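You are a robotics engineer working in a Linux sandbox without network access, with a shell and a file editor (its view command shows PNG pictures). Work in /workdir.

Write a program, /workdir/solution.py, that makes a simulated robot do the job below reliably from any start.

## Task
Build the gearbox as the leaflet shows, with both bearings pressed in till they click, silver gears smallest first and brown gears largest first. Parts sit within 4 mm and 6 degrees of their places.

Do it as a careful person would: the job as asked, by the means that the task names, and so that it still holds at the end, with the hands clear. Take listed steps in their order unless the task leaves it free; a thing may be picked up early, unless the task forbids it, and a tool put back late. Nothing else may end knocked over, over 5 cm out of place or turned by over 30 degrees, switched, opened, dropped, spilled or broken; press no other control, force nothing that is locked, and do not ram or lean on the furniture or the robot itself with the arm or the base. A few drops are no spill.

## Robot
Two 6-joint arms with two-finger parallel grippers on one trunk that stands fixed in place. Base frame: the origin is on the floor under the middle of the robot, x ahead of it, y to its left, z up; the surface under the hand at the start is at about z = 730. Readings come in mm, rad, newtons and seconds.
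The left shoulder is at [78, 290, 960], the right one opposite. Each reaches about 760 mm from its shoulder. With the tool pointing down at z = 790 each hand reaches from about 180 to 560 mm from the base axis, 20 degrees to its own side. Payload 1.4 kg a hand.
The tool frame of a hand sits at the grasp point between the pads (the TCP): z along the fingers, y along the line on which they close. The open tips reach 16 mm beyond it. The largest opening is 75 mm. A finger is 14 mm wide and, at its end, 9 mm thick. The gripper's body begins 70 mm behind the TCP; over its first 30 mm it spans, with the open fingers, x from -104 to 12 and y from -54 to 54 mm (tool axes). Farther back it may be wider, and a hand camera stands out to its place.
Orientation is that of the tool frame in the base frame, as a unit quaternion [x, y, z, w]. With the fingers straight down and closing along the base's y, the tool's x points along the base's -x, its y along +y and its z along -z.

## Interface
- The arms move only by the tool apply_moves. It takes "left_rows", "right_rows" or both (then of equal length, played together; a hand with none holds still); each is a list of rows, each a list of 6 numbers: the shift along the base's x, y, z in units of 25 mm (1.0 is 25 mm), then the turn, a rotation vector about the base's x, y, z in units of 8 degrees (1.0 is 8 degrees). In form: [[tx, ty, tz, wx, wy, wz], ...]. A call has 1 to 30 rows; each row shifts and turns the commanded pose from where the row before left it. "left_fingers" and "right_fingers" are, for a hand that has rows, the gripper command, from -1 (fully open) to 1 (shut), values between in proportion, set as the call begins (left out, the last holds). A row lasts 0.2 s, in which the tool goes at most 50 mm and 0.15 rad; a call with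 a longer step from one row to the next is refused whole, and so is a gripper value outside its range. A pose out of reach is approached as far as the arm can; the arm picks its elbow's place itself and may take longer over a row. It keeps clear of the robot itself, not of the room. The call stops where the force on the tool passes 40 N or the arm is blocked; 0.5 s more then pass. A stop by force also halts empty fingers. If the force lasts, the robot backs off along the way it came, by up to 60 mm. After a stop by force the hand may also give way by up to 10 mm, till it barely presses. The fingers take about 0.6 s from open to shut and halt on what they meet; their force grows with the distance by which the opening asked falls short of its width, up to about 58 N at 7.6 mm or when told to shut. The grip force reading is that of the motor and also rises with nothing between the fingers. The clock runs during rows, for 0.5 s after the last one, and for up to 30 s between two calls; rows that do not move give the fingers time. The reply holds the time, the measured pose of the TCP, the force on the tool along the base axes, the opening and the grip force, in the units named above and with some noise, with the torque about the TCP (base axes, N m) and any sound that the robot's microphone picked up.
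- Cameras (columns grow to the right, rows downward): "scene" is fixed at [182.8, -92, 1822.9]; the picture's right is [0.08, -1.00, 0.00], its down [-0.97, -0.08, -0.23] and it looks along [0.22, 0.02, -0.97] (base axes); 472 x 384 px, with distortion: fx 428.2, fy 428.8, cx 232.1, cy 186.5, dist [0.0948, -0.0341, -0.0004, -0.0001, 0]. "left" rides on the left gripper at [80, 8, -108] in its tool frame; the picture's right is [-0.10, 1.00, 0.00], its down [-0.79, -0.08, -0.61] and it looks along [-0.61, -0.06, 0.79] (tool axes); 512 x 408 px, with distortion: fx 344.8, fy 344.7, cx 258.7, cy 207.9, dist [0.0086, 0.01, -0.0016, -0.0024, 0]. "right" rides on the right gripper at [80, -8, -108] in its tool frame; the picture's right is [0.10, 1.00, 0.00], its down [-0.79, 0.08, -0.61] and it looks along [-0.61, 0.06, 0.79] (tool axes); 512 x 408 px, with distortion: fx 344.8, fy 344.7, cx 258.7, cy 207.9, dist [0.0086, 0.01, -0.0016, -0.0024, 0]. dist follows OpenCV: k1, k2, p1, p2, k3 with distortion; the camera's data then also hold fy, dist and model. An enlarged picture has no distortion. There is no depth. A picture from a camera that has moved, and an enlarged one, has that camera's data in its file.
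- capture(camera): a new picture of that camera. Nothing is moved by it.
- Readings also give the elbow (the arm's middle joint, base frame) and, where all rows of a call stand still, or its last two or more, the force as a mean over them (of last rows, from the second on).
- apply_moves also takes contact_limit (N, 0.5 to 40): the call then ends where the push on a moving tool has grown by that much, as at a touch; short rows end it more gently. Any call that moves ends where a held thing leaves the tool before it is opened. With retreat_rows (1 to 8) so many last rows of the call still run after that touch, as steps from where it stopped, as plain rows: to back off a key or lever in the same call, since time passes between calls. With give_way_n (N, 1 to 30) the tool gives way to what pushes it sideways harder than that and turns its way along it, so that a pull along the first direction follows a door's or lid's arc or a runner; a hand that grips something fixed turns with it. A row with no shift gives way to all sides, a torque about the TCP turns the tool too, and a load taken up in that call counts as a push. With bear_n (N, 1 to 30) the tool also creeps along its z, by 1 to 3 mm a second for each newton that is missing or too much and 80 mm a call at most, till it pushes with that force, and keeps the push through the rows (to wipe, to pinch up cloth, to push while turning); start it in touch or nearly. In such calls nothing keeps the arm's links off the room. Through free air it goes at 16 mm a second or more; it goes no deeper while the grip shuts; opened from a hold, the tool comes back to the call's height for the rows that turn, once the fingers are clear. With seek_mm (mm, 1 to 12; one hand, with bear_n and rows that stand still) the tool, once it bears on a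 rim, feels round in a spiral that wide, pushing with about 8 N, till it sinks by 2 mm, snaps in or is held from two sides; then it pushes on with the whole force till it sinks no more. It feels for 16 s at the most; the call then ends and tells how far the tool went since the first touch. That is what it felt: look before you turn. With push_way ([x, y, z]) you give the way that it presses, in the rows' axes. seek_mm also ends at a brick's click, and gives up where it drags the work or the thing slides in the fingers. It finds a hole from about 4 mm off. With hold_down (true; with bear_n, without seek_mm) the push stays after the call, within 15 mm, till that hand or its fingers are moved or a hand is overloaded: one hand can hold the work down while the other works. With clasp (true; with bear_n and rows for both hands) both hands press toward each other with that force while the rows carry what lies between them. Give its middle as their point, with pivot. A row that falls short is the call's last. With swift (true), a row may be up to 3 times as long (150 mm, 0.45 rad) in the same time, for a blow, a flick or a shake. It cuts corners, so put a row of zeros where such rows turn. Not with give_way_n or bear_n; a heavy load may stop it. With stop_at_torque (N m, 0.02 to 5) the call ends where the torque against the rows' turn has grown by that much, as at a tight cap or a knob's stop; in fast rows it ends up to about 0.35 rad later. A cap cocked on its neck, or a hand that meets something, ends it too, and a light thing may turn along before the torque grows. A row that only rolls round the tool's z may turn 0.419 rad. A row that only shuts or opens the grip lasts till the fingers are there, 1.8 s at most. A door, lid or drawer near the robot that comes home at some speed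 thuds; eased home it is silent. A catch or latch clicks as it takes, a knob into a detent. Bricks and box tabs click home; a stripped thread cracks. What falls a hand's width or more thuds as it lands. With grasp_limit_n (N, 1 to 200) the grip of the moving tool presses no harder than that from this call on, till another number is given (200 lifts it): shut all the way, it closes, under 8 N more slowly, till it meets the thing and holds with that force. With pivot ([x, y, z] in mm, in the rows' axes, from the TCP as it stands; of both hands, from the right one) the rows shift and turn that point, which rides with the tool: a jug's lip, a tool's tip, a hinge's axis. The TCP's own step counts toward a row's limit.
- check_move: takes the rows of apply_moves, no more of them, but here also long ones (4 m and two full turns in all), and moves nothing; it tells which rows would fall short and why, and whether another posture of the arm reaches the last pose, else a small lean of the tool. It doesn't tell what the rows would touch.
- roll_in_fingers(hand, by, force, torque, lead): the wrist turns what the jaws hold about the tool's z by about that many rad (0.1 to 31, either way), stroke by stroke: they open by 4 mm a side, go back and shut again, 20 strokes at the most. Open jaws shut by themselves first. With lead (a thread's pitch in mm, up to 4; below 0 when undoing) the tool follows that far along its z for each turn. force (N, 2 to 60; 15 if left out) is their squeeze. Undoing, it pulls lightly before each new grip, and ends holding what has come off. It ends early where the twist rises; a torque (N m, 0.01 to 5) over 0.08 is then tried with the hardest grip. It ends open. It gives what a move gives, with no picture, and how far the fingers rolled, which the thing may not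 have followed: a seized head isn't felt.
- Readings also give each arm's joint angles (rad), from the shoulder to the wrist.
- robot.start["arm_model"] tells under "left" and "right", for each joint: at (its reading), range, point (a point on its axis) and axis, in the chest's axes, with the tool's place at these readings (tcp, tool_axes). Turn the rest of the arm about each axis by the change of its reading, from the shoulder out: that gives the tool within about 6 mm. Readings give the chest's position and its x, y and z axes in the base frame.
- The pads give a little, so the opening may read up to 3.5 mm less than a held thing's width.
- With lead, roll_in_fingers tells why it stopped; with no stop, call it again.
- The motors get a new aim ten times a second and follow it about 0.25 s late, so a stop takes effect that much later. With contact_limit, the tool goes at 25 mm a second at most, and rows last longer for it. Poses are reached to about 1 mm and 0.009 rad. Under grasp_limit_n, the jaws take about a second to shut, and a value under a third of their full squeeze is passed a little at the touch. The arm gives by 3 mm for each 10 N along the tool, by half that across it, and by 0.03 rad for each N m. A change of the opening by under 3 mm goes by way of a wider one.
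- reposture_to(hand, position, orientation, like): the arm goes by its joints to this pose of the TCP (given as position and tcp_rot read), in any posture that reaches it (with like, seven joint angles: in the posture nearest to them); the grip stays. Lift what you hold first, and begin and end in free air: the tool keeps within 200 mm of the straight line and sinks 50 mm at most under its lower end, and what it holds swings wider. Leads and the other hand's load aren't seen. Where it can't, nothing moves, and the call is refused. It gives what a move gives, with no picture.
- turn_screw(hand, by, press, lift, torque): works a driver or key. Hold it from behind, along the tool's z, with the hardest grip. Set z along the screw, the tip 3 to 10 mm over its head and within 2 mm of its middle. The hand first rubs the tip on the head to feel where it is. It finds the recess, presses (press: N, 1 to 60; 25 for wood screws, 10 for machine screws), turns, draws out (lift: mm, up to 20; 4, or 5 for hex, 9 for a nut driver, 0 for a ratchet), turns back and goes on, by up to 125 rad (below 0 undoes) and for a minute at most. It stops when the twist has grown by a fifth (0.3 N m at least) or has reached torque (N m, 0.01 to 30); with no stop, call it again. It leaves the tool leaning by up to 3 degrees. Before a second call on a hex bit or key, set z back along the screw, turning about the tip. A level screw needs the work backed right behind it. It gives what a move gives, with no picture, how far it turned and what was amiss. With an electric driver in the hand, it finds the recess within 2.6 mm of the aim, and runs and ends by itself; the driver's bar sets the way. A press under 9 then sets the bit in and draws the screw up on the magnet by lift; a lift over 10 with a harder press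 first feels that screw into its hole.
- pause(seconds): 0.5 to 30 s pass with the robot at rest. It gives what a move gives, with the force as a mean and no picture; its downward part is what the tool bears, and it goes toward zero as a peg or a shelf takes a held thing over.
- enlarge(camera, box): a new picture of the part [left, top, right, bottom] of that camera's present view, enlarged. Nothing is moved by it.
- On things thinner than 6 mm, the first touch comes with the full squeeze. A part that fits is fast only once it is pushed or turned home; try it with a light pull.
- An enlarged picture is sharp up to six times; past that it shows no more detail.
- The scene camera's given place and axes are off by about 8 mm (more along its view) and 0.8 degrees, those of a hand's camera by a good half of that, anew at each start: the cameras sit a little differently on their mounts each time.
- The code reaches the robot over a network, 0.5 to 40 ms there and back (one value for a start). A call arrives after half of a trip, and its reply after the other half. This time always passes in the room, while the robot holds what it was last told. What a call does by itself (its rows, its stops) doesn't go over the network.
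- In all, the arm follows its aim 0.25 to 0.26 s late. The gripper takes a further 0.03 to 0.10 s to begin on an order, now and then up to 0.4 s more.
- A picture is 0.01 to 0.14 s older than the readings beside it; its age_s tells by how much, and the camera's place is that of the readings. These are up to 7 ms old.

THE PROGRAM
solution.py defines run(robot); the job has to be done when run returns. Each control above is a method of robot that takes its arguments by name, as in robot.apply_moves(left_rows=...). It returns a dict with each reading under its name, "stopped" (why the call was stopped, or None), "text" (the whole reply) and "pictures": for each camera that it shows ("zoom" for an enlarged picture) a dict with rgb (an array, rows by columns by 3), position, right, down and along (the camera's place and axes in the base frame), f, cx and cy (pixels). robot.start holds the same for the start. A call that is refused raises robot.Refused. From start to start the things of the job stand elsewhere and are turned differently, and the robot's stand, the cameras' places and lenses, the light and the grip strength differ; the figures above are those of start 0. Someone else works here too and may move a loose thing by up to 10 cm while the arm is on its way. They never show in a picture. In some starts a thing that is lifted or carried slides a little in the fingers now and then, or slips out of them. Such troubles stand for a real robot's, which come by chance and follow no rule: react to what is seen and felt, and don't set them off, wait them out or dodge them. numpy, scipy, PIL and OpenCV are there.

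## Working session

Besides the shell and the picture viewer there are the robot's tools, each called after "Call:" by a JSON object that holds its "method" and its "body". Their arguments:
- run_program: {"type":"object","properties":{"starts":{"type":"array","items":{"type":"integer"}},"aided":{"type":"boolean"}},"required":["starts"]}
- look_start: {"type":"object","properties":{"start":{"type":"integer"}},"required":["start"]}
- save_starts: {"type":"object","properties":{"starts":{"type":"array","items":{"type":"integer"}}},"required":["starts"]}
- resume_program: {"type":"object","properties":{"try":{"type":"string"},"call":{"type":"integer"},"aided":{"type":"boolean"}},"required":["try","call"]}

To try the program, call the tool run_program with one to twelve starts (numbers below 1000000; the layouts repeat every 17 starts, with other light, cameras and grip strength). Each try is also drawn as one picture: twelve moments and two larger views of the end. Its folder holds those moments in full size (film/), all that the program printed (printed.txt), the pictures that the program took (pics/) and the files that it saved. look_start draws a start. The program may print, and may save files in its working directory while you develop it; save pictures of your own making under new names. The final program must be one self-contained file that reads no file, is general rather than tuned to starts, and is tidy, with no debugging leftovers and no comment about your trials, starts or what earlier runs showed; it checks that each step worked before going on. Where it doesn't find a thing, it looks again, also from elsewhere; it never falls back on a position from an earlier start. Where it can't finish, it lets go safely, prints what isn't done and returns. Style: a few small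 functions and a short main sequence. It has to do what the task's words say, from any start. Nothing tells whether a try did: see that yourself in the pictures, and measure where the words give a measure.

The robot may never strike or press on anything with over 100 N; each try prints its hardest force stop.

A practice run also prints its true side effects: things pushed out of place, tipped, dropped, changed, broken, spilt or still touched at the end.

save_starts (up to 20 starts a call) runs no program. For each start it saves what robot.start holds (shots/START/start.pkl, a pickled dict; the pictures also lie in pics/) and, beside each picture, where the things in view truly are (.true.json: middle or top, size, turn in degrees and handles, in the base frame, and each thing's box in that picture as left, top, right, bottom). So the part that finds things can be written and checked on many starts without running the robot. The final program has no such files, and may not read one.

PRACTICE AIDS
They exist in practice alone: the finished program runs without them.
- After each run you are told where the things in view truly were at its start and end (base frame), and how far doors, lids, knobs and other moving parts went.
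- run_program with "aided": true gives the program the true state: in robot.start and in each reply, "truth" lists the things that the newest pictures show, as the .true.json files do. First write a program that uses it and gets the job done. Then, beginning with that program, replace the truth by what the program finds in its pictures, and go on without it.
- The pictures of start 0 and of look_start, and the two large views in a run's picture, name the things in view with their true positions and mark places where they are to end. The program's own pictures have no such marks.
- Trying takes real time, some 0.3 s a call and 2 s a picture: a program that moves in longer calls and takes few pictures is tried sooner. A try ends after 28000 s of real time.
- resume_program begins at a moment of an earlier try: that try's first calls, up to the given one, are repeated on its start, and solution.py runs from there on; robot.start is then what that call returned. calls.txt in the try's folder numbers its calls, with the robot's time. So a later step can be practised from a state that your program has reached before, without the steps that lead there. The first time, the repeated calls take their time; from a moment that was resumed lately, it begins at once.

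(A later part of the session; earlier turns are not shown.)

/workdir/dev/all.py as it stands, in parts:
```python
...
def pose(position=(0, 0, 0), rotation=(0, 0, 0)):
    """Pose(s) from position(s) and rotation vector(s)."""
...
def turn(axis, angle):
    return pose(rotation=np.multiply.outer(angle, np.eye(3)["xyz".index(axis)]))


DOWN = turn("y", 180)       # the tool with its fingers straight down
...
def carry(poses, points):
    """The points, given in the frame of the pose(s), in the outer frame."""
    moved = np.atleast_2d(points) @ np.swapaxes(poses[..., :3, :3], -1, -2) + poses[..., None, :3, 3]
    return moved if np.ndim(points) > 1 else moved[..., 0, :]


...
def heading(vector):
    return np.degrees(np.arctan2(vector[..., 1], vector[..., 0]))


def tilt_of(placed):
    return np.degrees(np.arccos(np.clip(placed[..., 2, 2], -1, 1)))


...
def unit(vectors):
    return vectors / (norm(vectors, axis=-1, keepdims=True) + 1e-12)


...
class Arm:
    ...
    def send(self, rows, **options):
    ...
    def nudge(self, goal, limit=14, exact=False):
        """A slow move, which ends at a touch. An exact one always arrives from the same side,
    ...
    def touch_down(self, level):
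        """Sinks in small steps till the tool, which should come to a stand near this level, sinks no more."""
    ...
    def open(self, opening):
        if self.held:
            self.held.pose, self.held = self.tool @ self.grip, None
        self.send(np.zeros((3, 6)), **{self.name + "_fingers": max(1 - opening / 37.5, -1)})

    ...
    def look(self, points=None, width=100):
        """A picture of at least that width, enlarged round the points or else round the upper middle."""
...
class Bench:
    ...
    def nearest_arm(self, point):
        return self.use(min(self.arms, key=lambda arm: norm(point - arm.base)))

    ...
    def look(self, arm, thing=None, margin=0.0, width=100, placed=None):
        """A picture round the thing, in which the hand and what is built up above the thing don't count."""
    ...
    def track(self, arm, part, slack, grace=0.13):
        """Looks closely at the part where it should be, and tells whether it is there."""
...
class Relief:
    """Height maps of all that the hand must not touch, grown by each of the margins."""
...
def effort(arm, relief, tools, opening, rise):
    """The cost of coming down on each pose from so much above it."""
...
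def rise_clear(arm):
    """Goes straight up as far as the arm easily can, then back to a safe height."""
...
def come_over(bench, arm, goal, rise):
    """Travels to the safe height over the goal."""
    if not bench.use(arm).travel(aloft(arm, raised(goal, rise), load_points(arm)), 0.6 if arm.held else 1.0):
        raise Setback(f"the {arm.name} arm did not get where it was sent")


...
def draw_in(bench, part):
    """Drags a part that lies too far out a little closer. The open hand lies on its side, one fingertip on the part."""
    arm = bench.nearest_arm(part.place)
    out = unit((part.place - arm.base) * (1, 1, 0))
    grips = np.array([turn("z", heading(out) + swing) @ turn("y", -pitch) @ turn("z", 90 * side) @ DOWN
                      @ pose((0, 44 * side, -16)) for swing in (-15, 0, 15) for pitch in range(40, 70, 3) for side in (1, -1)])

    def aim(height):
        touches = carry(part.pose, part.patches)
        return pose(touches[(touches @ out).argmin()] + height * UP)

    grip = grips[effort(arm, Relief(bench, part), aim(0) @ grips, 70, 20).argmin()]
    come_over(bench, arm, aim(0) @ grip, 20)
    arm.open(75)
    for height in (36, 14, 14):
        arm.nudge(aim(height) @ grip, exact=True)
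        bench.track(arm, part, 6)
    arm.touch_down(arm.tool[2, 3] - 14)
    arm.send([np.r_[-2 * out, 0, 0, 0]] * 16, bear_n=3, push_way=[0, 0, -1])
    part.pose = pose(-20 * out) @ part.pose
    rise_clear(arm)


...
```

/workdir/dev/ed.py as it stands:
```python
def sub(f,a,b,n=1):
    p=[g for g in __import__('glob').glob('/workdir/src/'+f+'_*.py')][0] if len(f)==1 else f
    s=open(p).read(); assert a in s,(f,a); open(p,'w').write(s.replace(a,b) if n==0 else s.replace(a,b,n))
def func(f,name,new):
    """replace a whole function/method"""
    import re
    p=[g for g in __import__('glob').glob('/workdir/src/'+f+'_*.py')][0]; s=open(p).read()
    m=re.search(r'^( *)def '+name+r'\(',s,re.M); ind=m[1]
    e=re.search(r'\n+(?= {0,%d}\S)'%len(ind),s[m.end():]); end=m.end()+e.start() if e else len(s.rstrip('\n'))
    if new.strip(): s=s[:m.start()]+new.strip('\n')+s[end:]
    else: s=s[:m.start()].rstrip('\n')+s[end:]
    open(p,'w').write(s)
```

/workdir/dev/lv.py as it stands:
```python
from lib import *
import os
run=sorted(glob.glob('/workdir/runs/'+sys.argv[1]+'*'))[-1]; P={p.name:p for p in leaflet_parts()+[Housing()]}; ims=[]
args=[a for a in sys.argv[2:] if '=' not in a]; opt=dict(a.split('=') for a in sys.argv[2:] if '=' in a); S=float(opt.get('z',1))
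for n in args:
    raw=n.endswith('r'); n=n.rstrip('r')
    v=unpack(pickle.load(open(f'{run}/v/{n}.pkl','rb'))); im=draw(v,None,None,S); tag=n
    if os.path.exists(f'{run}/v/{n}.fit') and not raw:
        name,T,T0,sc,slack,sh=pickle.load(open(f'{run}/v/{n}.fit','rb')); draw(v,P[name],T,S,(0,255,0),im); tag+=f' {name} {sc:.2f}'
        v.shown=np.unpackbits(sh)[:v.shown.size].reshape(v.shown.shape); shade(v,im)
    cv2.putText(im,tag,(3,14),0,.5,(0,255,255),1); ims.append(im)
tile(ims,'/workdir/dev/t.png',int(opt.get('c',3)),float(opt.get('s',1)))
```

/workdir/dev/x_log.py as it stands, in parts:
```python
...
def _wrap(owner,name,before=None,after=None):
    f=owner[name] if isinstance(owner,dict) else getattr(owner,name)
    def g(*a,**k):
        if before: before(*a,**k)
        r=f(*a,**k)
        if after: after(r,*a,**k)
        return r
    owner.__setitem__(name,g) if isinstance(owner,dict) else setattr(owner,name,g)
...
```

```bash
cd /workdir/src && sed -n 240,330p b_models.py; cd /workdir/dev; cat x_far.py; cat x_log.py; cat mk.py; cat ov.sh; cat tl.sh
```

```text
    def __init__(self, name, seat):
        super().__init__(name, 9.0, 12.0, seat)
        self.size, self.guides = 55.0, np.array([(0, -60, 0), (0, 60, 0)])
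        rings = [circle(radius, z, count, y=y) for y, bore in self.HOLES
                 for radius, z, count in ((13.95, 12, 32), (bore + 1.6, 12, 20), (bore, 10.1, 20))]
        sides = [line((x, start, 10.8), (x, end, 10.8), 10)
                 for x in (-8.6, 8.6) for start, end in ((-66, -34), (-9, 9), (34, 66))]
        edges = np.vstack(rings + sides)
        self.outline = [edges[edges[:, 1] < 0], edges[edges[:, 1] > 0]]
        self.patches = np.array([(0, y, 11) for y in (-60, -50, -40, -4, 4, 40, 50, 60)], float)

    def ways(self):
        return [(slant, offset) for slant in range(-30, 46, 5) for offset in (0, 50, -50)]

    def rests(self, grain):
        leans = [RANDOM.normal(0, (15, 25, 0), (len(grain), 3)) for _ in range(3 * self.strayed)]
        return [turn("z", grain + 90) @ pose(rotation=lean) for lean in [(0, 0, 0)] + leans]

    def body(self):
        bar = np.array([(x, y, z) for x in (-9, 9) for y in (-78, 78) for z in (1, 11)], float)
        return [bar] + [np.vstack([circle(14, z, 12, y=y)[:, :3] for z in (0, 12)]) for y, _ in self.HOLES]


class Housing(Thing):
    round, good, shown = False, 0.5, 0.3
    BOSSES = [(side * x, y) for x, y in ((56.4, 0), (34.6, 84), (41.8, -84.1)) for side in (1, -1)]
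    WALLS = ((58.16, 98.2, 0.672), (52.27, 91.62, 0.617))
    POCKETS = ((21.6, 18), (-21.6, 24))

    def __init__(self):
        super().__init__("housing", 75.0, 40.0)
        parts = []
        for side in (1, -1):
            parts += [line((74.3 * side, -112, 8), (74.3 * side, 112, 8), 30),
                      line((-72, 114.2 * side, 8), (72, 114.2 * side, 8), 20),
                      circle(7.3, 8, 14, 63, 103.2 * side), circle(7.3, 8, 14, -63, 103.2 * side),
                      circle(6.9, 77, 20, y=78 * side), circle(2.5, 85.5, 10, y=78 * side)]
        for x, y in self.BOSSES:
            parts += [circle(7.2, 29.3, 14, x, y), circle(3.3, 29.3, 10, x, y)]
        for wall in (self.wall(*shape) for shape in self.WALLS):
            parts.append(wall[norm(wall[:, None, :2] - self.BOSSES, axis=2).min(1) > 10])
        self.edges = np.vstack(parts + [circle(radius, 29.1, 40, y=y) for y, radius in self.POCKETS])

    def seen_from(self, eye):
        """Leaves out the edges that the wall hides from this point of its frame, and adds the flanks of the posts."""
        points = self.edges[:, :3]
        shares = (np.arange(13, 30, 4)[:, None] - points[:, 2]) / (eye[2] - points[:, 2])
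        x, y, _ = np.moveaxis(points + shares[..., None] * (eye - points), -1, 0)
        hidden = (points[:, 2] < 20) & (abs(x / (58 - 0.0665 * y)) ** 3 + abs(y / 98) ** 3 < 1).any(0)
        flanks = []
        for foot in np.array([(0, -78, 0), (0, 78, 0)]):
            across = np.cross(unit(eye - foot - 60 * UP), UP)
            flanks += [line(foot + radius * unit(across) + low * UP, foot + radius * unit(across) + high * UP,
                            int(0.6 * (high - low) * norm(across) ** 4))
                       for radius, low, high in ((7, 30, 76), (-7, 30, 76), (4, 77, 84), (-4, 77, 84))]
        self.outline = [np.vstack([self.edges[~hidden]] + flanks)]

    @staticmethod
    def wall(width, length, power):
        angle = np.linspace(0, 2 * np.pi, 2001)
        y = length * np.sign(np.sin(angle)) * abs(np.sin(angle)) ** power
        x = (width - 0.0665 * y) * np.sign(np.cos(angle)) * abs(np.cos(angle)) ** power
        way = np.r_[0, np.cumsum(np.hypot(np.diff(x), np.diff(y)))]
        even = np.linspace(0, way[-1], 481)
        points = np.c_[np.interp(even, way, x), np.interp(even, way, y), 0 * even + 29.1]
        return np.c_[points[1::3], unit(points[2::3] - points[:-1:3])]

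    def rests(self, grain):
        return [pose(rotation=RANDOM.normal(0, (3, 3, 6), (len(grain), 3)))]

    def body(self):
        def prism(ring, top):
            return np.vstack([np.c_[ring[:, :2], 0 * ring[:, 0] + z] for z in (0, top)])
        plate = np.array([(75, 115), (-75, 115), (-75, -115), (75, -115)])
        wall = np.stack([self.wall(*shape)[::5] for shape in self.WALLS], 1)
        posts = ([(x, y, 7.2, 30) for x, y in self.BOSSES] + [(x, y, 7.3, 15) for x in (-63, 63) for y in (-103, 103)]
                 + [(0, y, radius, 29.5) for y, radius in self.POCKETS] + [(0, -78, 7, 87), (0, 78, 7, 87)])
        return ([prism(plate, 8)] + [prism(np.vstack(piece), 30) for piece in zip(wall, np.roll(wall, 1, 0))]
                + [prism(circle(radius, 0, 12, x, y), top) for x, y, radius, top in posts])


class Fingers(Thing):
    """The outline of both fingers as their camera sees it, in the tool frame."""
    round, good, steepest = False, 0.7, -1
    CORNERS = np.array([(-34.9, 0, -24.6), (-7.3, 0.2, 16), (5.3, 0.1, 16.1), (6.2, 2.7, 16.2),
                        (6.3, 7.6, -11.9), (7.5, 18.8, -41)])

    def __init__(self, opening):
        super().__init__("fingers", 40.0, 0.0)
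        corners = self.CORNERS + (0, opening / 2, 0)
def _only(bench):
    p=[p for p in bench.parts if p.name==FAR][0]
    if p.steps>4 or getattr(bench,'done',0): raise GiveUp('dev stop')
    if bench.busy.held: bench.done=1
    return p
FAR='small brown gear'; Bench.next_part=_only; shut_in=lambda b,p:False
_wrap(Arm,'touch_down',after=lambda r,arm,*a:(_log('pitch',tilt_of(arm.tool@DOWN)),arm.look(None,510)))
# ---- development logging (not part of the final program)
import pickle as _pk, time as _t, os as _os, builtins as _b, traceback as _tb
cv2.setNumThreads(1); np.set_printoptions(precision=1,suppress=True,linewidth=200)
_out=open('log.txt','w'); _os.makedirs('v',exist_ok=True); _S=dict(n=0,t=0,calls=0,bench=None)
def _log(*a): _b.print('%6.1f'%_S['t'],*a,file=_out,flush=True)
def print(*a): _log('PRINT',*a)
def _wrap(owner,name,before=None,after=None):
    f=owner[name] if isinstance(owner,dict) else getattr(owner,name)
    def g(*a,**k):
        if before: before(*a,**k)
        r=f(*a,**k)
        if after: after(r,*a,**k)
        return r
    owner.__setitem__(name,g) if isinstance(owner,dict) else setattr(owner,name,g)
def _look(v,arm,*a,**k):
    _S['n']+=1; v.n=_S['n']
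    _pk.dump(dict(jpg=cv2.imencode('.jpg',v.rgb,[1,95])[1],f=v.f,cx=v.lens[0,2],cy=v.lens[1,2],camera=v.camera,tool=arm.tool,w=arm.opening,h=arm.name),open('v/%d.pkl'%v.n,'wb'))
_wrap(Arm,'look',after=_look)
def _follow(r,v,th,placed,slack):
    _pk.dump((th.name,r[1],placed,r[0],slack,np.packbits(v.shown>0)),open('v/%d.fit'%v.n,'wb'))
    _log('  see#%d'%v.n,th.name,'%.2f'%r[0],'c%.1f'%v.colour_share(th,r[1][None])[0],carry(r[1],th.middle),'d',carry(r[1],th.middle)-carry(placed,th.middle),'tilt %.1f'%tilt_of(r[1]))
_wrap(View,'follow',after=_follow)
def _send(r,arm,rows,**o):
    p=arm.reply; _S['t']=p['time']; rows=np.array(rows,float); extra=[l for l in p['text'].split('\n') if not l.startswith(('time','left','right','chest','stopped','picture')) and ':' in l and 'head pan' not in l or 'seek' in l]
    _log(' ',arm.name[0],'rows',len(rows),rows.sum(0),o or '','->',arm.tool[:3,3],'F',np.array(p[arm.name+'_force']),'w',arm.opening,'s%.2f'%arm.strain(arm.tool),('STOP '+r.split(': ',1)[-1][:32]) if r else '',*extra)
def _noted(r,arm,reply):
    if 'heard' in reply['text']: _log('SOUND',reply['text'].partition('heard:')[2].partition('\n')[0],'clicks',arm.clicks)
_wrap(Arm,'note',after=_noted)
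_wrap(Arm,'send',after=_send)
_G=globals()
def _plan(r,bench,part,*a,**k):
    T=part.pose@r[2]; _log(' plan',part.name,'cost %.1f'%r[0],r[1].name,'slant %.0f'%np.degrees(np.arctan2(-r[2][2,0],-r[2][2,2])),'off %.0f'%part.measure(r[2])[1],'pitch %.0f'%(180-tilt_of(T)),'head %.0f'%heading(-T[:3,0]),'skew %.0f'%np.degrees(r[2][2,1]),'play',r[3],'at',part.place)
_wrap(_G,'plan_pick',after=_plan)
_wrap(_G,'steer',after=lambda r,*a,**k:_log(' steer off %.2f'%r))
_wrap(_G,'inspect',after=lambda r,b,p:_log(' MISFIT',p.name,r<1,p.place-carry(b.seat(p),p.middle),'%.1f'%tilt_of(p.pose)))
def _gauge(r,b,arm,*a):
    if arm.held and r:
        T=arm.tool@arm.grip; S=arm.held.turned_like(b.seat(arm.held),T); _log('   err',(carry(T,arm.held.guides)-carry(S,arm.held.guides)).ravel(),'tilt %.1f'%tilt_of(T))
_wrap(Bench,'sight_housing',after=_gauge)
_wrap(_G,'check_hold',after=lambda r,arm,*a:_log(' hold',arm.held.name,carry(arm.grip,(0,0,arm.held.grip_height)),'slant %.1f side %.1f'%(arm.held.measure(inv(arm.grip))[0],np.degrees(arm.grip[1,2])),'w',arm.opening))
for _n in('pick','place','press','set_down','draw_in','inspect','deliver','make_fast'):
    if _n in _G: _wrap(_G,_n,before=lambda *a,_n=_n,**k:_log('==',_n,*[x.name for x in a if hasattr(x,'name')],'calls',_S['calls']))
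_wrap(Bench,'survey',before=lambda *a,**k:_log('== survey'),after=lambda r,b,*a,**k:_log(' map','; '.join(f"{p.name} {None if p.pose is None else np.round(p.place).astype(int)} {p.score:.2f}" for p in b.parts if not p.fitted)))
_wrap(Bench,'__init__',after=lambda r,b,*a:_S.update(bench=b))
class _Counter:
    def __init__(s,r): s._r=r
    def __getattr__(s,n):
        f=getattr(s._r,n)
        if not callable(f) or isinstance(f,type): return f
        def g(*a,**k): _S['calls']+=1; r=f(*a,**k); _S['rt']=r.get('time',_S.get('rt')); return r
        return g
def _save(bench,*a,**k):
    th=lambda p:{k:v for k,v in p.__dict__.items() if k in('pose','score','last_place','placed','fitted','tried','detour','in_the_way','steps')}
    ar=lambda a:{k:(v.name if k=='held' and v else v) for k,v in a.__dict__.items() if k not in('robot','reply')}
    _os.makedirs('st',exist_ok=True)
    _pk.dump(dict(parts=[th(p) for p in bench.parts],housing=bench.housing.pose,arms=[ar(a) for a in bench.arms],busy=bench.busy.name,clutter=cv2.imencode('.png',(bench.clutter*255).astype(np.uint8))[1]),open('st/%d_%.1f.pkl'%(_S['calls'],_S['rt']),'wb'))
for _n in('pick','deliver','make_fast'): _wrap(_G,_n,before=_save)
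_binit=Bench.__init__
def _resume(b,robot):
    if robot.start['time']<1: return _binit(b,robot)
    import glob
    f=sorted(glob.glob('/workdir/runs/*_start%s*/st/*_%.1f.pkl'%(_os.getcwd().split('start')[-1].split('_')[0].split('/')[0] if 'start' in _os.getcwd() else '',robot.start['time'])))[-1]; D=_pk.load(open(f,'rb')); _log('RESUME',f); _S['resumed']=1
    b.housing,b.parts=Housing(),leaflet_parts(); b.housing.pose=D['housing']; b.arms=[]; b.clutter=cv2.imdecode(D['clutter'],0).astype(np.float32)/255
    for p,d in zip(b.parts,D['parts']): p.__dict__.update(d)
    for d in D['arms']:
        a=Arm.__new__(Arm); a.__dict__.update(d); a.robot=robot; a.clicks=d.get('clicks',OLD_CLICKS*(a.name=='left')); a.held={p.name:p for p in b.parts}.get(a.held); b.arms.append(a)
    r=robot.pause(seconds=.5); _S['calls']+=int(f.split('/')[-1].split('_')[0])
    for a in b.arms: a.note(r)
    b.busy=[a for a in b.arms if a.name==D['busy']][0]; _S['bench']=b; _fh,_sv=b.find_housing,b.survey
    b.find_housing=lambda arm:None; b.survey=lambda w,*a:None if w is b.parts else _sv(w,*a)
Bench.__init__=_resume
_work=work_on
def work_on(bench,part):
    _work(bench,part)
    if part.name==STOP_AFTER and part.fitted: raise GiveUp('dev stop')
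STOP_AFTER=None; OLD_CLICKS=0
_si=shut_in
def shut_in(b,p): return p.in_the_way if _S.get('resumed') else _si(b,p)
_run=run
def run(robot):
    t=_t.time()
    try: _run(_Counter(robot))
    except Exception: _log(_tb.format_exc()); _b.print('CRASH')
    b=_S['bench']; _b.print('fitted',sum(p.fitted for p in b.parts),'loose',b.loose()); _log('END real %.0f'%(_t.time()-t),'cpu %.0f'%_t.process_time(),'calls',_S['calls'],'fitted',sum(p.fitted for p in b.parts),'clicks',sum(a.clicks for a in b.arms),'housing',b.housing.pose[:3,3]); cv2.imwrite('clutter.png',(b.clutter*255).astype(np.uint8))
_wrap(View,'search',after=lambda r,v,th,*a,**k:r and getattr(th,'strayed',False) and _log('  find#%d'%v.n,th.name,*a[1:],' | '.join('%.2f %s t%.0f'%(s,carry(T,th.middle).round(),tilt_of(T)) for s,T in r[:3])))
def _hump(arm,target,pace=1.0):
    a,b=arm.tool,target; start,end=arm.polar(a),arm.polar(b); o,u=np.sign(end-start)[1:3]; h=np.array([o,-o,u]+[-o]*3); s=np.linspace(0,1,21)[:,None]
    st=arm.strain(arm.from_polar(start+(s+.9*h*s*(1-s))*(end-start)))
    if st.max()>max(st[0],st[-1],.55)+.05: _log('HUMP %.2f %.2f %.2f'%(st[0],st.max(),st[-1]),start,end)
_wrap(Arm,'move',before=_hump)
import glob,sys
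src=''.join(open(f).read() for f in sorted(glob.glob('/workdir/src/[a-y]_*.py')))
for f in sys.argv[1:]: src+='\n\n'+open(f).read()
open('/workdir/solution.py','w').write(src.rstrip('\n')+'\n'); compile(src,'s','exec'); print(src.count('\n'),'lines')
#!/bin/bash
# ov.sh RUN: troubles and end of each log
for d in /workdir/runs/$1*; do echo "## $(basename $d)"; grep -E "PRINT|END|Error|== (set_down|survey|draw_in)|MISFIT.*False" $d/log.txt | sed -e 's/  */ /g' -e 's/PRINT //' -e 's/Trying again: //' | cut -c1-150 | head -${2:-14}; done
#!/bin/bash
# tl.sh RUN from to [all]: the log between two times
f=$(ls -d /workdir/runs/$1* | tail -1)/log.txt
awk -v a=$2 -v b=$3 -v all=$4 '$1>=a && $1<=b && (all || !(/ rows /&&!/\{/&&!/STOP/))' $f | sed -e "s/{'contact_limit': \([0-9]*\)}/L\1/" -e "s/'push_way': \[0, 0, -1\]//" -e 's/\[0. 0. 0. 0. 0. 0.\]//' -e "s/the [a-z]* tool went since the first touch/went/" -e "s/{'[a-z]*_fingers': \(-*[0-9]*\.*[0-9]\{0,2\}\)[0-9]*}/fingers \1/" -e 's/  */ /g' -e 's/\[ /[/g' -e 's/the force on the tool changed by/force/' | cut -c1-200
```

```bash
cd /workdir/dev && python3 - <<'E'
import sys; sys.path.insert(0,'/workdir/dev')
from ed import *
sub('g','@ pose((0, 44 * side, -16))','@ pose((0, -44 * side, -16))')
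E
python3 mk.py x_log.py x_far.py; ls /workdir/runs | tail -3
```

```text
1694 lines
034_start20
035_start11
035_start28
```

Call:
{"method": "run_program", "body": {"starts": [28,11]}}

```text
start 28: the program ran to its end; ended at 408 s after 235 calls; force stops 0; side effects: none; picture: runs/036_start28/film.png
truly, at the start (base frame, mm): silver gear shaft middle [471.0, 53.0, 777.0], turned -177.0 degrees; small silver gear middle [377.0, -103.0, 736.0], turned -129.0 degrees; medium silver gear middle [446.0, -264.0, 736.0], turned 12.0 degrees; large silver gear middle [625.0, 104.0, 740.0], turned 18.0 degrees; brown gear shaft middle [397.0, 229.0, 742.0], turned 13.0 degrees; large brown gear middle [666.0, -8.0, 740.0], turned 22.0 degrees; medium brown gear middle [490.0, 278.0, 736.0], turned -83.0 degrees; small brown gear middle [757.0, -365.0, 736.0], turned 42.0 degrees; shaft bridge middle [452.0, -364.0, 736.0], turned 29.0 degrees; small red-sealed bearing middle [548.0, -31.0, 742.0], turned -102.0 degrees; large red-sealed bearing middle [629.0, 209.0, 736.0], turned 34.0 degrees; yellow bump stop middle [440.0, 380.0, 741.0], turned -90.0 degrees; spring collar middle [440.0, 610.0, 739.0], turned -90.0 degrees; black spring cap middle [540.0, 360.0, 739.0], turned -90.0 degrees; shaft block middle [444.0, 103.0, 742.0], turned -94.0 degrees; long gear tray middle [645.0, -105.0, 735.0], turned -90.0 degrees
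truly, at the end (base frame, mm): silver gear shaft middle [471.0, 53.0, 777.0], turned -177.0 degrees; small silver gear middle [377.0, -103.0, 736.0], turned -129.0 degrees; medium silver gear middle [446.0, -264.0, 736.0], turned 12.0 degrees; large silver gear middle [622.0, 108.0, 740.0], turned 15.0 degrees; brown gear shaft middle [397.0, 229.0, 742.0], turned 13.0 degrees; large brown gear middle [658.0, -6.0, 740.0], turned 19.0 degrees; medium brown gear middle [490.0, 278.0, 736.0], turned -83.0 degrees; small brown gear middle [750.0, -347.0, 749.0], turned 82.0 degrees; shaft bridge middle [452.0, -364.0, 736.0], turned 29.0 degrees; small red-sealed bearing middle [548.0, -31.0, 742.0], turned -102.0 degrees; large red-sealed bearing middle [629.0, 209.0, 736.0], turned 34.0 degrees; yellow bump stop middle [440.0, 380.0, 741.0], turned -90.0 degrees; spring collar middle [440.0, 610.0, 739.0], turned -90.0 degrees; cork clutch disc middle [468.0, -535.0, 744.0], turned -90.0 degrees; black spring cap middle [540.0, 360.0, 739.0], turned -90.0 degrees
fitted 0 loose False

start 11: the program ran to its end; ended at 495 s after 268 calls; force stops 0; side effects: none; picture: runs/036_start11/film.png
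truly, at the start (base frame, mm): silver gear shaft middle [471.0, 53.0, 777.0], turned -177.0 degrees; small silver gear middle [377.0, -103.0, 736.0], turned -129.0 degrees; medium silver gear middle [446.0, -264.0, 736.0], turned 12.0 degrees; large silver gear middle [625.0, 104.0, 740.0], turned 18.0 degrees; brown gear shaft middle [397.0, 229.0, 742.0], turned 13.0 degrees; large brown gear middle [666.0, -8.0, 740.0], turned 22.0 degrees; medium brown gear middle [490.0, 278.0, 736.0], turned -83.0 degrees; small brown gear middle [757.0, -365.0, 736.0], turned 42.0 degrees; shaft bridge middle [452.0, -364.0, 736.0], turned 29.0 degrees; small red-sealed bearing middle [548.0, -31.0, 742.0], turned -102.0 degrees; large red-sealed bearing middle [629.0, 209.0, 736.0], turned 34.0 degrees; yellow bump stop middle [440.0, 380.0, 741.0], turned -90.0 degrees; spring collar middle [440.0, 610.0, 739.0], turned -90.0 degrees; black spring cap middle [540.0, 360.0, 739.0], turned -90.0 degrees; shaft block middle [444.0, 103.0, 742.0], turned -94.0 degrees; long gear tray middle [645.0, -105.0, 735.0], turned -90.0 degrees
truly, at the end (base frame, mm): silver gear shaft middle [471.0, 53.0, 777.0], turned -177.0 degrees; small silver gear middle [377.0, -103.0, 736.0], turned -129.0 degrees; medium silver gear middle [446.0, -264.0, 736.0], turned 12.0 degrees; large silver gear middle [620.0, 110.0, 740.0], turned 13.0 degrees; brown gear shaft middle [397.0, 229.0, 742.0], turned 13.0 degrees; large brown gear middle [652.0, -5.0, 740.0], turned 17.0 degrees; medium brown gear middle [490.0, 278.0, 736.0], turned -83.0 degrees; small brown gear middle [784.0, -365.0, 736.0], turned 48.0 degrees; shaft bridge middle [452.0, -364.0, 736.0], turned 29.0 degrees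; small red-sealed bearing middle [548.0, -31.0, 742.0], turned -102.0 degrees; large red-sealed bearing middle [629.0, 209.0, 736.0], turned 34.0 degrees; yellow bump stop middle [440.0, 380.0, 741.0], turned -90.0 degrees; spring collar middle [440.0, 610.0, 739.0], turned -90.0 degrees; cork clutch disc middle [468.0, -535.0, 744.0], turned -90.0 degrees; black spring cap middle [540.0, 360.0, 739.0], turned -90.0 degrees
fitted 0 loose False
```

```bash
cd /workdir/dev; ./ov.sh 036; grep -nE "==|plan|pitch|bear_n|small brown" ../runs/036_start28/log.txt | sed -e 's/  */ /g' | cut -c1-220 | tail -50
```

```text
## 036_start11
 62.3 == survey
 263.2 == draw_in small brown gear calls 149
 309.8 == draw_in small brown gear calls 174
 357.6 == draw_in small brown gear calls 199
 403.1 == draw_in small brown gear calls 223
 450.2 == draw_in small brown gear calls 248
 488.4 Stopped, as dev stop. Not built in: small bearing, large bearing, silver shaft, brown shaft, large brown gear, small silver gear, medium brown 
 495.4 END real 342 cpu 88 calls 268 fitted 0 clicks 0 housing [ 483.8 -133. 730. ]
## 036_start28
 60.8 == survey
 244.7 == draw_in small brown gear calls 146
 292.7 == draw_in small brown gear calls 172
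 337.9 == draw_in small brown gear calls 196
 382.4 the small brown gear is not where it should be.
 382.4 == survey
 397.5 Stopped, as dev stop. Not built in: small bearing, large bearing, silver shaft, brown shaft, large brown gear, small silver gear, medium brown 
 407.8 END real 292 cpu 72 calls 235 fitted 0 clicks 0 housing [ 483.1 -131.6 730. ]
27: 60.8 == survey
50: 120.8 see#37 small brown gear 0.68 c1.0 [ 756.1 -391.2 736.9] d [-9.1 0.4 6.9] tilt 0.7
52: 125.0 see#39 small brown gear 0.68 c1.0 [ 762. -394. 733.9] d [-0.8 0.2 0.7] tilt 0.6
75: 231.2 map small bearing [557 -59 742] 0.98; large bearing [635 191 729] 0.90; silver shaft [482 26 777] 0.71; brown shaft [401 209 740] 0.73; large brown gear [673 -36 743] 0.66; small silver gear [ 387 -130 738] 0.8
76: 231.2 == pick small brown gear calls 141
77: 231.2 plan small brown gear cost 550.0 right slant 51 off 4 pitch 51 head -8 skew 0 play 14 at [ 762. -393.9 733.9]
80: 244.7 see#57 small brown gear 0.65 c1.0 [ 760. -393.8 736.7] d [-2. 0.1 2.9] tilt 0.8
81: 244.7 plan small brown gear cost 546.8 right slant 51 off 4 pitch 51 head -9 skew 0 play 14 at [ 760. -393.8 736.7]
82: 244.7 == draw_in small brown gear calls 146
86: 263.2 see#59 small brown gear 0.74 c1.0 [ 764.6 -396.1 731.9] d [ 4.6 -2.4 -4.8] tilt 0.6
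88: 265.8 see#60 small brown gear 0.65 c1.0 [ 764.8 -394.8 732.3] d [0.2 1.2 0.4] tilt 0.7
90: 268.0 see#61 small brown gear 0.65 c1.0 [ 764. -395.7 732.2] d [-0.8 -0.9 -0.1] tilt 0.9
97: 273.9 pitch 58.546748377867374
98: 277.7 r rows 16 [-31.7 4.2 0. 0. 0. 0. ] {'bear_n': 3, 'push_way': [0, 0, -1]} -> [ 742.2 -390.4 778.8] F [ 4.8 -1.2 2.3] w 74.3 s0.12 
101: 282.8 == pick small brown gear calls 166
102: 282.8 plan small brown gear cost 41.5 right slant 51 off 4 pitch 51 head -2 skew 0 play 14 at [ 744.2 -392.9 732.2]
105: 292.7 see#63 small brown gear 0.68 c1.0 [ 761.3 -393.2 737.4] d [17. -0.3 5.2] tilt 0.7
106: 292.7 plan small brown gear cost 548.2 right slant 51 off 4 pitch 51 head -7 skew 0 play 14 at [ 761.3 -393.1 737.4]
107: 292.7 == draw_in small brown gear calls 172
111: 310.6 see#65 small brown gear 0.71 c1.0 [ 765.2 -395.8 731.5] d [ 3.9 -2.7 -5.9] tilt 0.7
113: 313.2 see#66 small brown gear 0.61 c1.0 [ 765.7 -395.1 732.8] d [0.6 0.6 1.3] tilt 0.9
115: 315.3 see#67 small brown gear 0.60 c1.0 [ 765.8 -395. 731.8] d [ 0.1 -0. -1. ] tilt 0.9
122: 321.1 pitch 65.03907498563073
123: 324.9 r rows 16 [-31.7 4.2 0. 0. 0. 0. ] {'bear_n': 3, 'push_way': [0, 0, -1]} -> [ 738.4 -389.2 780.1] F [ 5.2 -0.1 4.1] w 74.5 s0.16 
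126: 330.2 == pick small brown gear calls 192
127: 330.2 plan small brown gear cost 42.8 right slant 51 off 4 pitch 51 head 3 skew 0 play 14 at [ 746. -392.3 731.8]
129: 337.9 see#69 small brown gear 0.68 c1.0 [ 764. -395.7 736.9] d [18. -3.4 5.1] tilt 0.7
130: 337.9 plan small brown gear cost 552.5 right slant 51 off 4 pitch 51 head -9 skew 0 play 14 at [ 764. -395.6 736.9]
131: 337.9 == draw_in small brown gear calls 196
135: 355.5 see#71 small brown gear 0.73 c1.0 [ 769.2 -396.3 731.4] d [ 5.2 -0.7 -5.5] tilt 0.6
137: 358.1 see#72 small brown gear 0.63 c1.0 [ 769.6 -395.5 733.2] d [0.4 0.7 1.9] tilt 0.7
139: 360.3 see#73 small brown gear 0.62 c1.0 [ 769.6 -395.4 729.9] d [ 0. 0.1 -3.4] tilt 0.9
146: 366.1 pitch 61.47843655840661
147: 370.0 r rows 16 [-31.7 4.3 0. 0. 0. 0. ] {'bear_n': 3, 'push_way': [0, 0, -1]} -> [ 743.8 -388.2 776.4] F [ 5.1 -1.1 3.8] w 74.7 s0.14 
150: 375.0 == pick small brown gear calls 216
151: 375.0 plan small brown gear cost 45.5 right slant 51 off 4 pitch 51 head -9 skew 0 play 14 at [ 749.8 -392.6 729.9]
153: 382.4 see#75 small brown gear 0.50 c1.0 [ 761.9 -374.8 737.4] d [12.2 17.8 7.5] tilt 18.1
154: 382.4 PRINT Trying again: the small brown gear is not where it should be.
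155: 382.4 == survey
157: 386.8 find#76 small brown gear 0 0.50 [ 758. -377. 740.] t23 | 0.49 [ 758. -377. 739.] t23 | 0.36 [ 750. -377. 751.] t58
158: 386.8 see#77 small brown gear 0.46 c1.0 [ 757.6 -376.6 739.8] d [0. 0. 0.] tilt 23.2
159: 386.8 see#78 small brown gear 0.46 c1.0 [ 758.2 -376.7 739.5] d [ 0. -0.1 0. ] tilt 23.1
160: 386.8 see#79 small brown gear 0.33 c1.0 [ 749.3 -377.4 751.7] d [-0.5 -0.4 1.1] tilt 66.7
161: 386.8 see#80 small brown gear 0.31 c1.0 [ 736.1 -375.7 760.7] d [-3.9 0.2 3.8] tilt 80.8
162: 386.8 see#81 small brown gear 0.42 c1.0 [ 746.1 -376.4 747.5] d [-7.2 -0.7 2.9] tilt 28.2
165: 397.5 find#82 small brown gear 0 0.60 [ 764. -378. 751.] t90 | 0.58 [ 760. -381. 747.] t41 | 0.55 [ 760. -381. 747.] t43
166: 397.5 see#83 small brown gear 0.70 c1.0 [ 762.5 -376.5 752.5] d [-1.7 1.7 1.4] tilt 90.2
167: 397.5 map small bearing [557 -59 742] 0.98; large bearing [635 191 729] 0.90; silver shaft [482 26 777] 0.71; brown shaft [401 209 740] 0.73; large brown gear [673 -36 743] 0.66; small silver gear [ 387 -130 738] 0.
168: 397.5 PRINT Stopped, as dev stop. Not built in: small bearing, large bearing, silver shaft, brown shaft, large brown gear, small silver gear, medium brown gear, medium silver gear, small brown gear, large silver gea
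```

View /workdir/runs/036_start28/film.png

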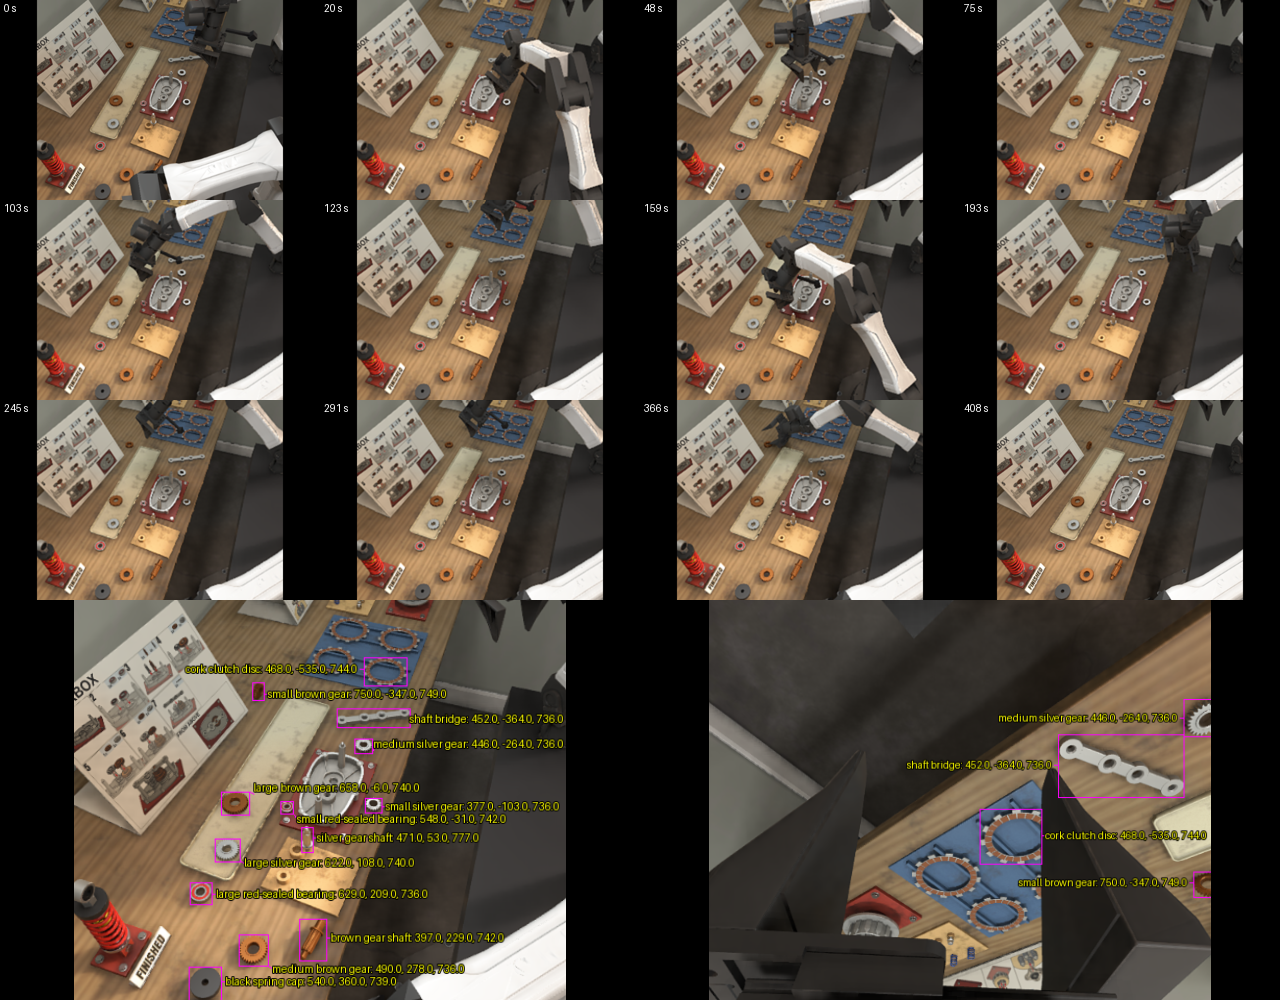

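```bash
cd /workdir/dev; python3 lv.py 036_start28 62r 68r 74r 61; ./tl.sh 036_start28 262 283 all
```

```text
 263.2 r rows 22 [51.6 -14.3 -66. 1.2 -1. 0.1] L14 -> [758. -394.9 825.5] F [-5.2 0.8 1.2] w 74.9 s0.28 
 263.2 see#59 small brown gear 0.74 c1.0 [764.6 -396.1 731.9] d [4.6 -2.4 -4.8] tilt 0.6
 265.8 r rows 9 [2.6 1.8 -27.5 -0. 0.6 0.3] L14 -> [757.8 -395.2 795.1] F [-4.8 2. 2.3] w 74.9 s0.37 
 265.8 see#60 small brown gear 0.65 c1.0 [764.8 -394.8 732.3] d [0.2 1.2 0.4] tilt 0.7
 268.0 r rows 7 [2.4 1.5 3.9 -0.5 -0.7 -0. ] L14 -> [760.3 -392.5 801.7] F [-4.6 0.4 2.4] w 74.9 s0.38 
 268.0 see#61 small brown gear 0.65 c1.0 [764. -395.7 732.2] d [-0.8 -0.9 -0.1] tilt 0.9
 269.2 r rows 2 [0. 0. -3. 0. 0. 0.] L7 -> [760.7 -392.6 798.7] F [-5.3 1.3 1.8] w 74.9 s0.38 
 270.2 r rows 2 [0. 0. -3. 0. 0. 0.] L7 -> [759.5 -392.4 793.7] F [-4.1 1. 1.3] w 74.9 s0.37 
 271.1 r rows 2 [0. 0. -3. 0. 0. 0.] L7 -> [760.7 -392.7 791.6] F [-5.8 1.2 1.2] w 74.9 s0.40 
 272.0 r rows 2 [0. 0. -3. 0. 0. 0.] L7 -> [760.3 -392.6 788.3] F [-5.2 1.8 2.1] w 74.9 s0.40 
 272.9 r rows 2 [0. 0. -3. 0. 0. 0.] L7 -> [762.3 -392.1 785.6] F [-6.2 1.7 3.2] w 74.9 s0.45 
 273.9 r rows 2 [0. 0. -3. 0. 0. 0.] L7 -> [763.2 -392.1 785.9] F [-6.7 0.9 3.6] w 74.8 s0.44 
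 273.9 pitch 58.546748377867374
 277.7 r rows 16 [-31.7 4.2 0. 0. 0. 0. ] {'bear_n': 3, } -> [742.2 -390.4 778.8] F [4.8 -1.2 2.3] w 74.3 s0.12 
 281.9 r rows 18 [0.1 -0. 110.7 0. 0. -0. ] -> [731.3 -387.5 864. ] F [-0.9 -0.4 -0.7] w 75.1 s0.11 
 282.8 r rows 2 [-16.9 2. 24.9 0. -0. -0. ] -> [715.7 -386.1 891.8] F [4.4 -0.5 0. ] w 75.1 s0.12 
 282.8 == pick small brown gear calls 166
 282.8 plan small brown gear cost 41.5 right slant 51 off 4 pitch 51 head -2 skew 0 play 14 at [744.2 -392.9 732.2]
```

View /workdir/dev/t.png

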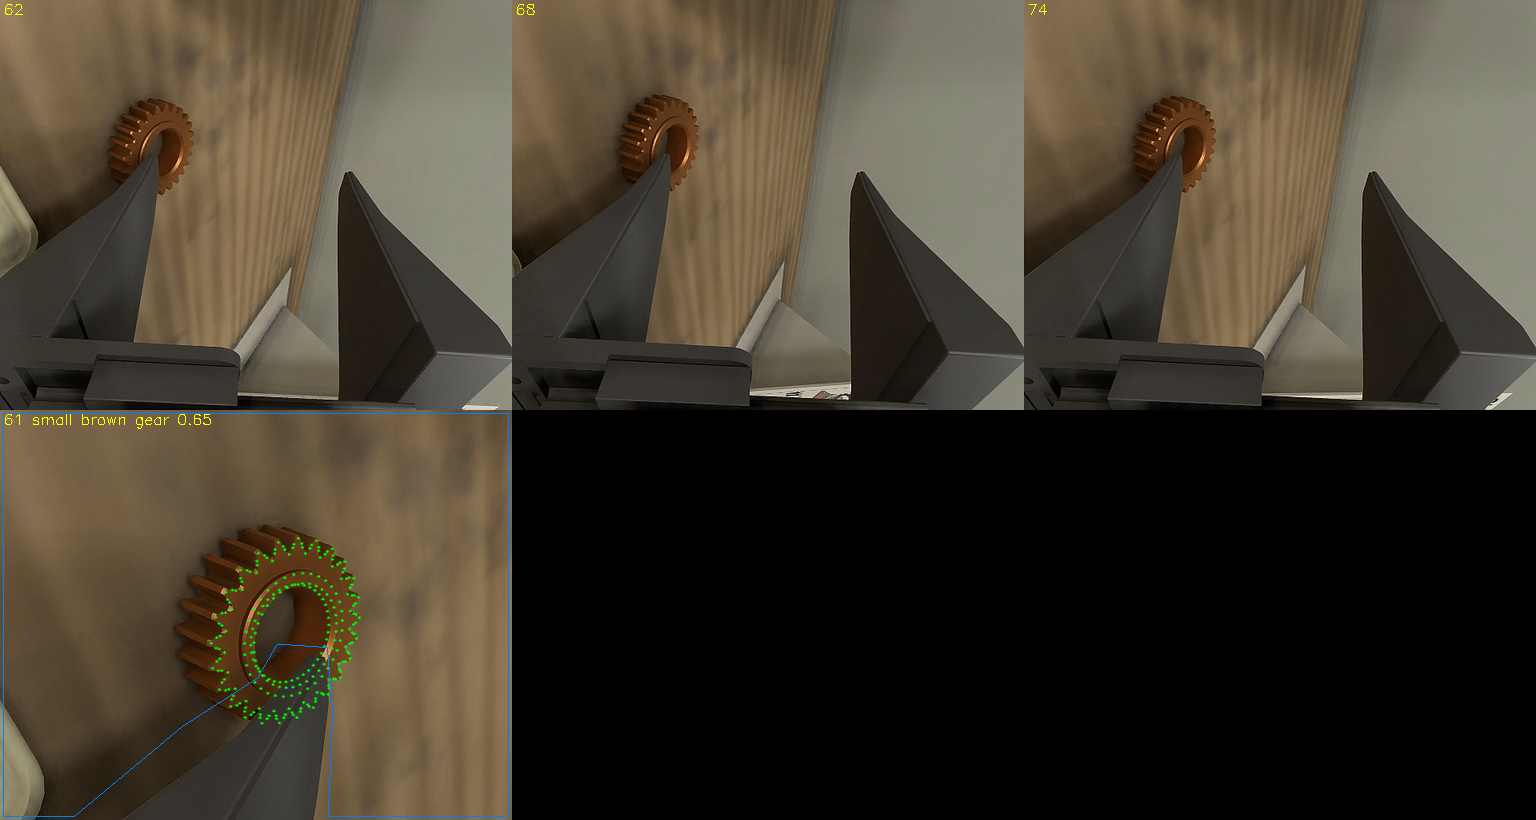

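```bash
cd /workdir/dev && python3 - <<'E'
import sys; sys.path.insert(0,'/workdir/dev')
from ed import *
func('g','draw_in','''def draw_in(bench, part):
    """Drags a part that lies too far out a little closer. The open hand lies on its side, one fingertip in the bore."""
    arm = bench.nearest_arm(part.place)
    out = unit((part.place - arm.base) * (1, 1, 0))
    grips = np.array([turn("z", heading(out)) @ turn("y", -pitch) @ turn("z", 90 * side) @ DOWN @ pose((0, -39 * side, -16))
                      for pitch in range(30, 66, 2) for side in (1, -1)])

    def aim(height):
        return pose(carry(part.pose, (0, 0, part.height + height)) + 2 * out)

    costs = effort(arm, Relief(bench, part), aim(-5) @ grips, 70, 20) + tilt_of(grips @ DOWN) / 3
    grip = grips[costs.argmin()]
    come_over(bench, arm, aim(0) @ grip, 20)
    arm.open(75)
    for height in (36, 12, 12):
        arm.nudge(aim(height) @ grip, exact=True)
        bench.track(arm, part, 6)
    arm.touch_down((aim(-4) @ grip)[2, 3])
    arm.send([np.r_[-2 * out, 0, 0, 0]] * 20, bear_n=2, push_way=[0, 0, -1])
    part.pose = pose(-20 * out) @ part.pose
    rise_clear(arm)
''')
E
cat >> x_far.py <<'E'
_wrap(_G,'rise_clear',before=lambda arm:arm.look(None,510))
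E
python3 mk.py x_log.py x_far.py
```

```text
1695 lines
```

Call:
{"method": "run_program", "body": {"starts": [28,11]}}

```text
start 28: the program ran to its end; ended at 276 s after 174 calls; force stops 0; side effects: none; picture: runs/037_start28/film.png
truly, at the start (base frame, mm): silver gear shaft middle [471.0, 53.0, 777.0], turned -177.0 degrees; small silver gear middle [377.0, -103.0, 736.0], turned -129.0 degrees; medium silver gear middle [446.0, -264.0, 736.0], turned 12.0 degrees; large silver gear middle [625.0, 104.0, 740.0], turned 18.0 degrees; brown gear shaft middle [397.0, 229.0, 742.0], turned 13.0 degrees; large brown gear middle [666.0, -8.0, 740.0], turned 22.0 degrees; medium brown gear middle [490.0, 278.0, 736.0], turned -83.0 degrees; small brown gear middle [757.0, -365.0, 736.0], turned 42.0 degrees; shaft bridge middle [452.0, -364.0, 736.0], turned 29.0 degrees; small red-sealed bearing middle [548.0, -31.0, 742.0], turned -102.0 degrees; large red-sealed bearing middle [629.0, 209.0, 736.0], turned 34.0 degrees; yellow bump stop middle [440.0, 380.0, 741.0], turned -90.0 degrees; spring collar middle [440.0, 610.0, 739.0], turned -90.0 degrees; black spring cap middle [540.0, 360.0, 739.0], turned -90.0 degrees; shaft block middle [444.0, 103.0, 742.0], turned -94.0 degrees; long gear tray middle [645.0, -105.0, 735.0], turned -90.0 degrees
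truly, at the end (base frame, mm): silver gear shaft middle [471.0, 53.0, 777.0], turned -177.0 degrees; small silver gear middle [377.0, -103.0, 736.0], turned -129.0 degrees; medium silver gear middle [446.0, -264.0, 736.0], turned 12.0 degrees; large silver gear middle [625.0, 104.0, 740.0], turned 18.0 degrees; brown gear shaft middle [397.0, 229.0, 742.0], turned 13.0 degrees; large brown gear middle [666.0, -8.0, 740.0], turned 22.0 degrees; medium brown gear middle [490.0, 278.0, 736.0], turned -83.0 degrees; small brown gear middle [541.0, -399.0, 736.0], turned 17.0 degrees; shaft bridge middle [452.0, -364.0, 736.0], turned 29.0 degrees; small red-sealed bearing middle [548.0, -31.0, 742.0], turned -102.0 degrees; large red-sealed bearing middle [629.0, 209.0, 736.0], turned 34.0 degrees; yellow bump stop middle [440.0, 380.0, 741.0], turned -90.0 degrees; spring collar middle [440.0, 610.0, 739.0], turned -90.0 degrees; cork clutch disc middle [468.0, -535.0, 744.0], turned -90.0 degrees; black spring cap middle [540.0, 360.0, 739.0], turned -90.0 degrees
fitted 0 loose False

start 11: the program ran to its end; ended at 361 s after 209 calls; force stops 0; side effects: none; picture: runs/037_start11/film.png
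truly, at the start (base frame, mm): silver gear shaft middle [471.0, 53.0, 777.0], turned -177.0 degrees; small silver gear middle [377.0, -103.0, 736.0], turned -129.0 degrees; medium silver gear middle [446.0, -264.0, 736.0], turned 12.0 degrees; large silver gear middle [625.0, 104.0, 740.0], turned 18.0 degrees; brown gear shaft middle [397.0, 229.0, 742.0], turned 13.0 degrees; large brown gear middle [666.0, -8.0, 740.0], turned 22.0 degrees; medium brown gear middle [490.0, 278.0, 736.0], turned -83.0 degrees; small brown gear middle [757.0, -365.0, 736.0], turned 42.0 degrees; shaft bridge middle [452.0, -364.0, 736.0], turned 29.0 degrees; small red-sealed bearing middle [548.0, -31.0, 742.0], turned -102.0 degrees; large red-sealed bearing middle [629.0, 209.0, 736.0], turned 34.0 degrees; yellow bump stop middle [440.0, 380.0, 741.0], turned -90.0 degrees; spring collar middle [440.0, 610.0, 739.0], turned -90.0 degrees; black spring cap middle [540.0, 360.0, 739.0], turned -90.0 degrees; shaft block middle [444.0, 103.0, 742.0], turned -94.0 degrees; long gear tray middle [645.0, -105.0, 735.0], turned -90.0 degrees
truly, at the end (base frame, mm): silver gear shaft middle [471.0, 53.0, 777.0], turned -177.0 degrees; small silver gear middle [377.0, -103.0, 736.0], turned -129.0 degrees; medium silver gear middle [446.0, -264.0, 736.0], turned 12.0 degrees; large silver gear middle [625.0, 104.0, 740.0], turned 18.0 degrees; brown gear shaft middle [397.0, 229.0, 742.0], turned 13.0 degrees; large brown gear middle [666.0, -8.0, 740.0], turned 22.0 degrees; medium brown gear middle [490.0, 278.0, 736.0], turned -83.0 degrees; small brown gear middle [552.0, -394.0, 736.0], turned 30.0 degrees; shaft bridge middle [452.0, -364.0, 736.0], turned 29.0 degrees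; small red-sealed bearing middle [548.0, -31.0, 742.0], turned -102.0 degrees; large red-sealed bearing middle [629.0, 209.0, 736.0], turned 34.0 degrees; yellow bump stop middle [440.0, 380.0, 741.0], turned -90.0 degrees; spring collar middle [440.0, 610.0, 739.0], turned -90.0 degrees; cork clutch disc middle [468.0, -535.0, 744.0], turned -90.0 degrees; black spring cap middle [540.0, 360.0, 739.0], turned -90.0 degrees
fitted 0 loose False
```

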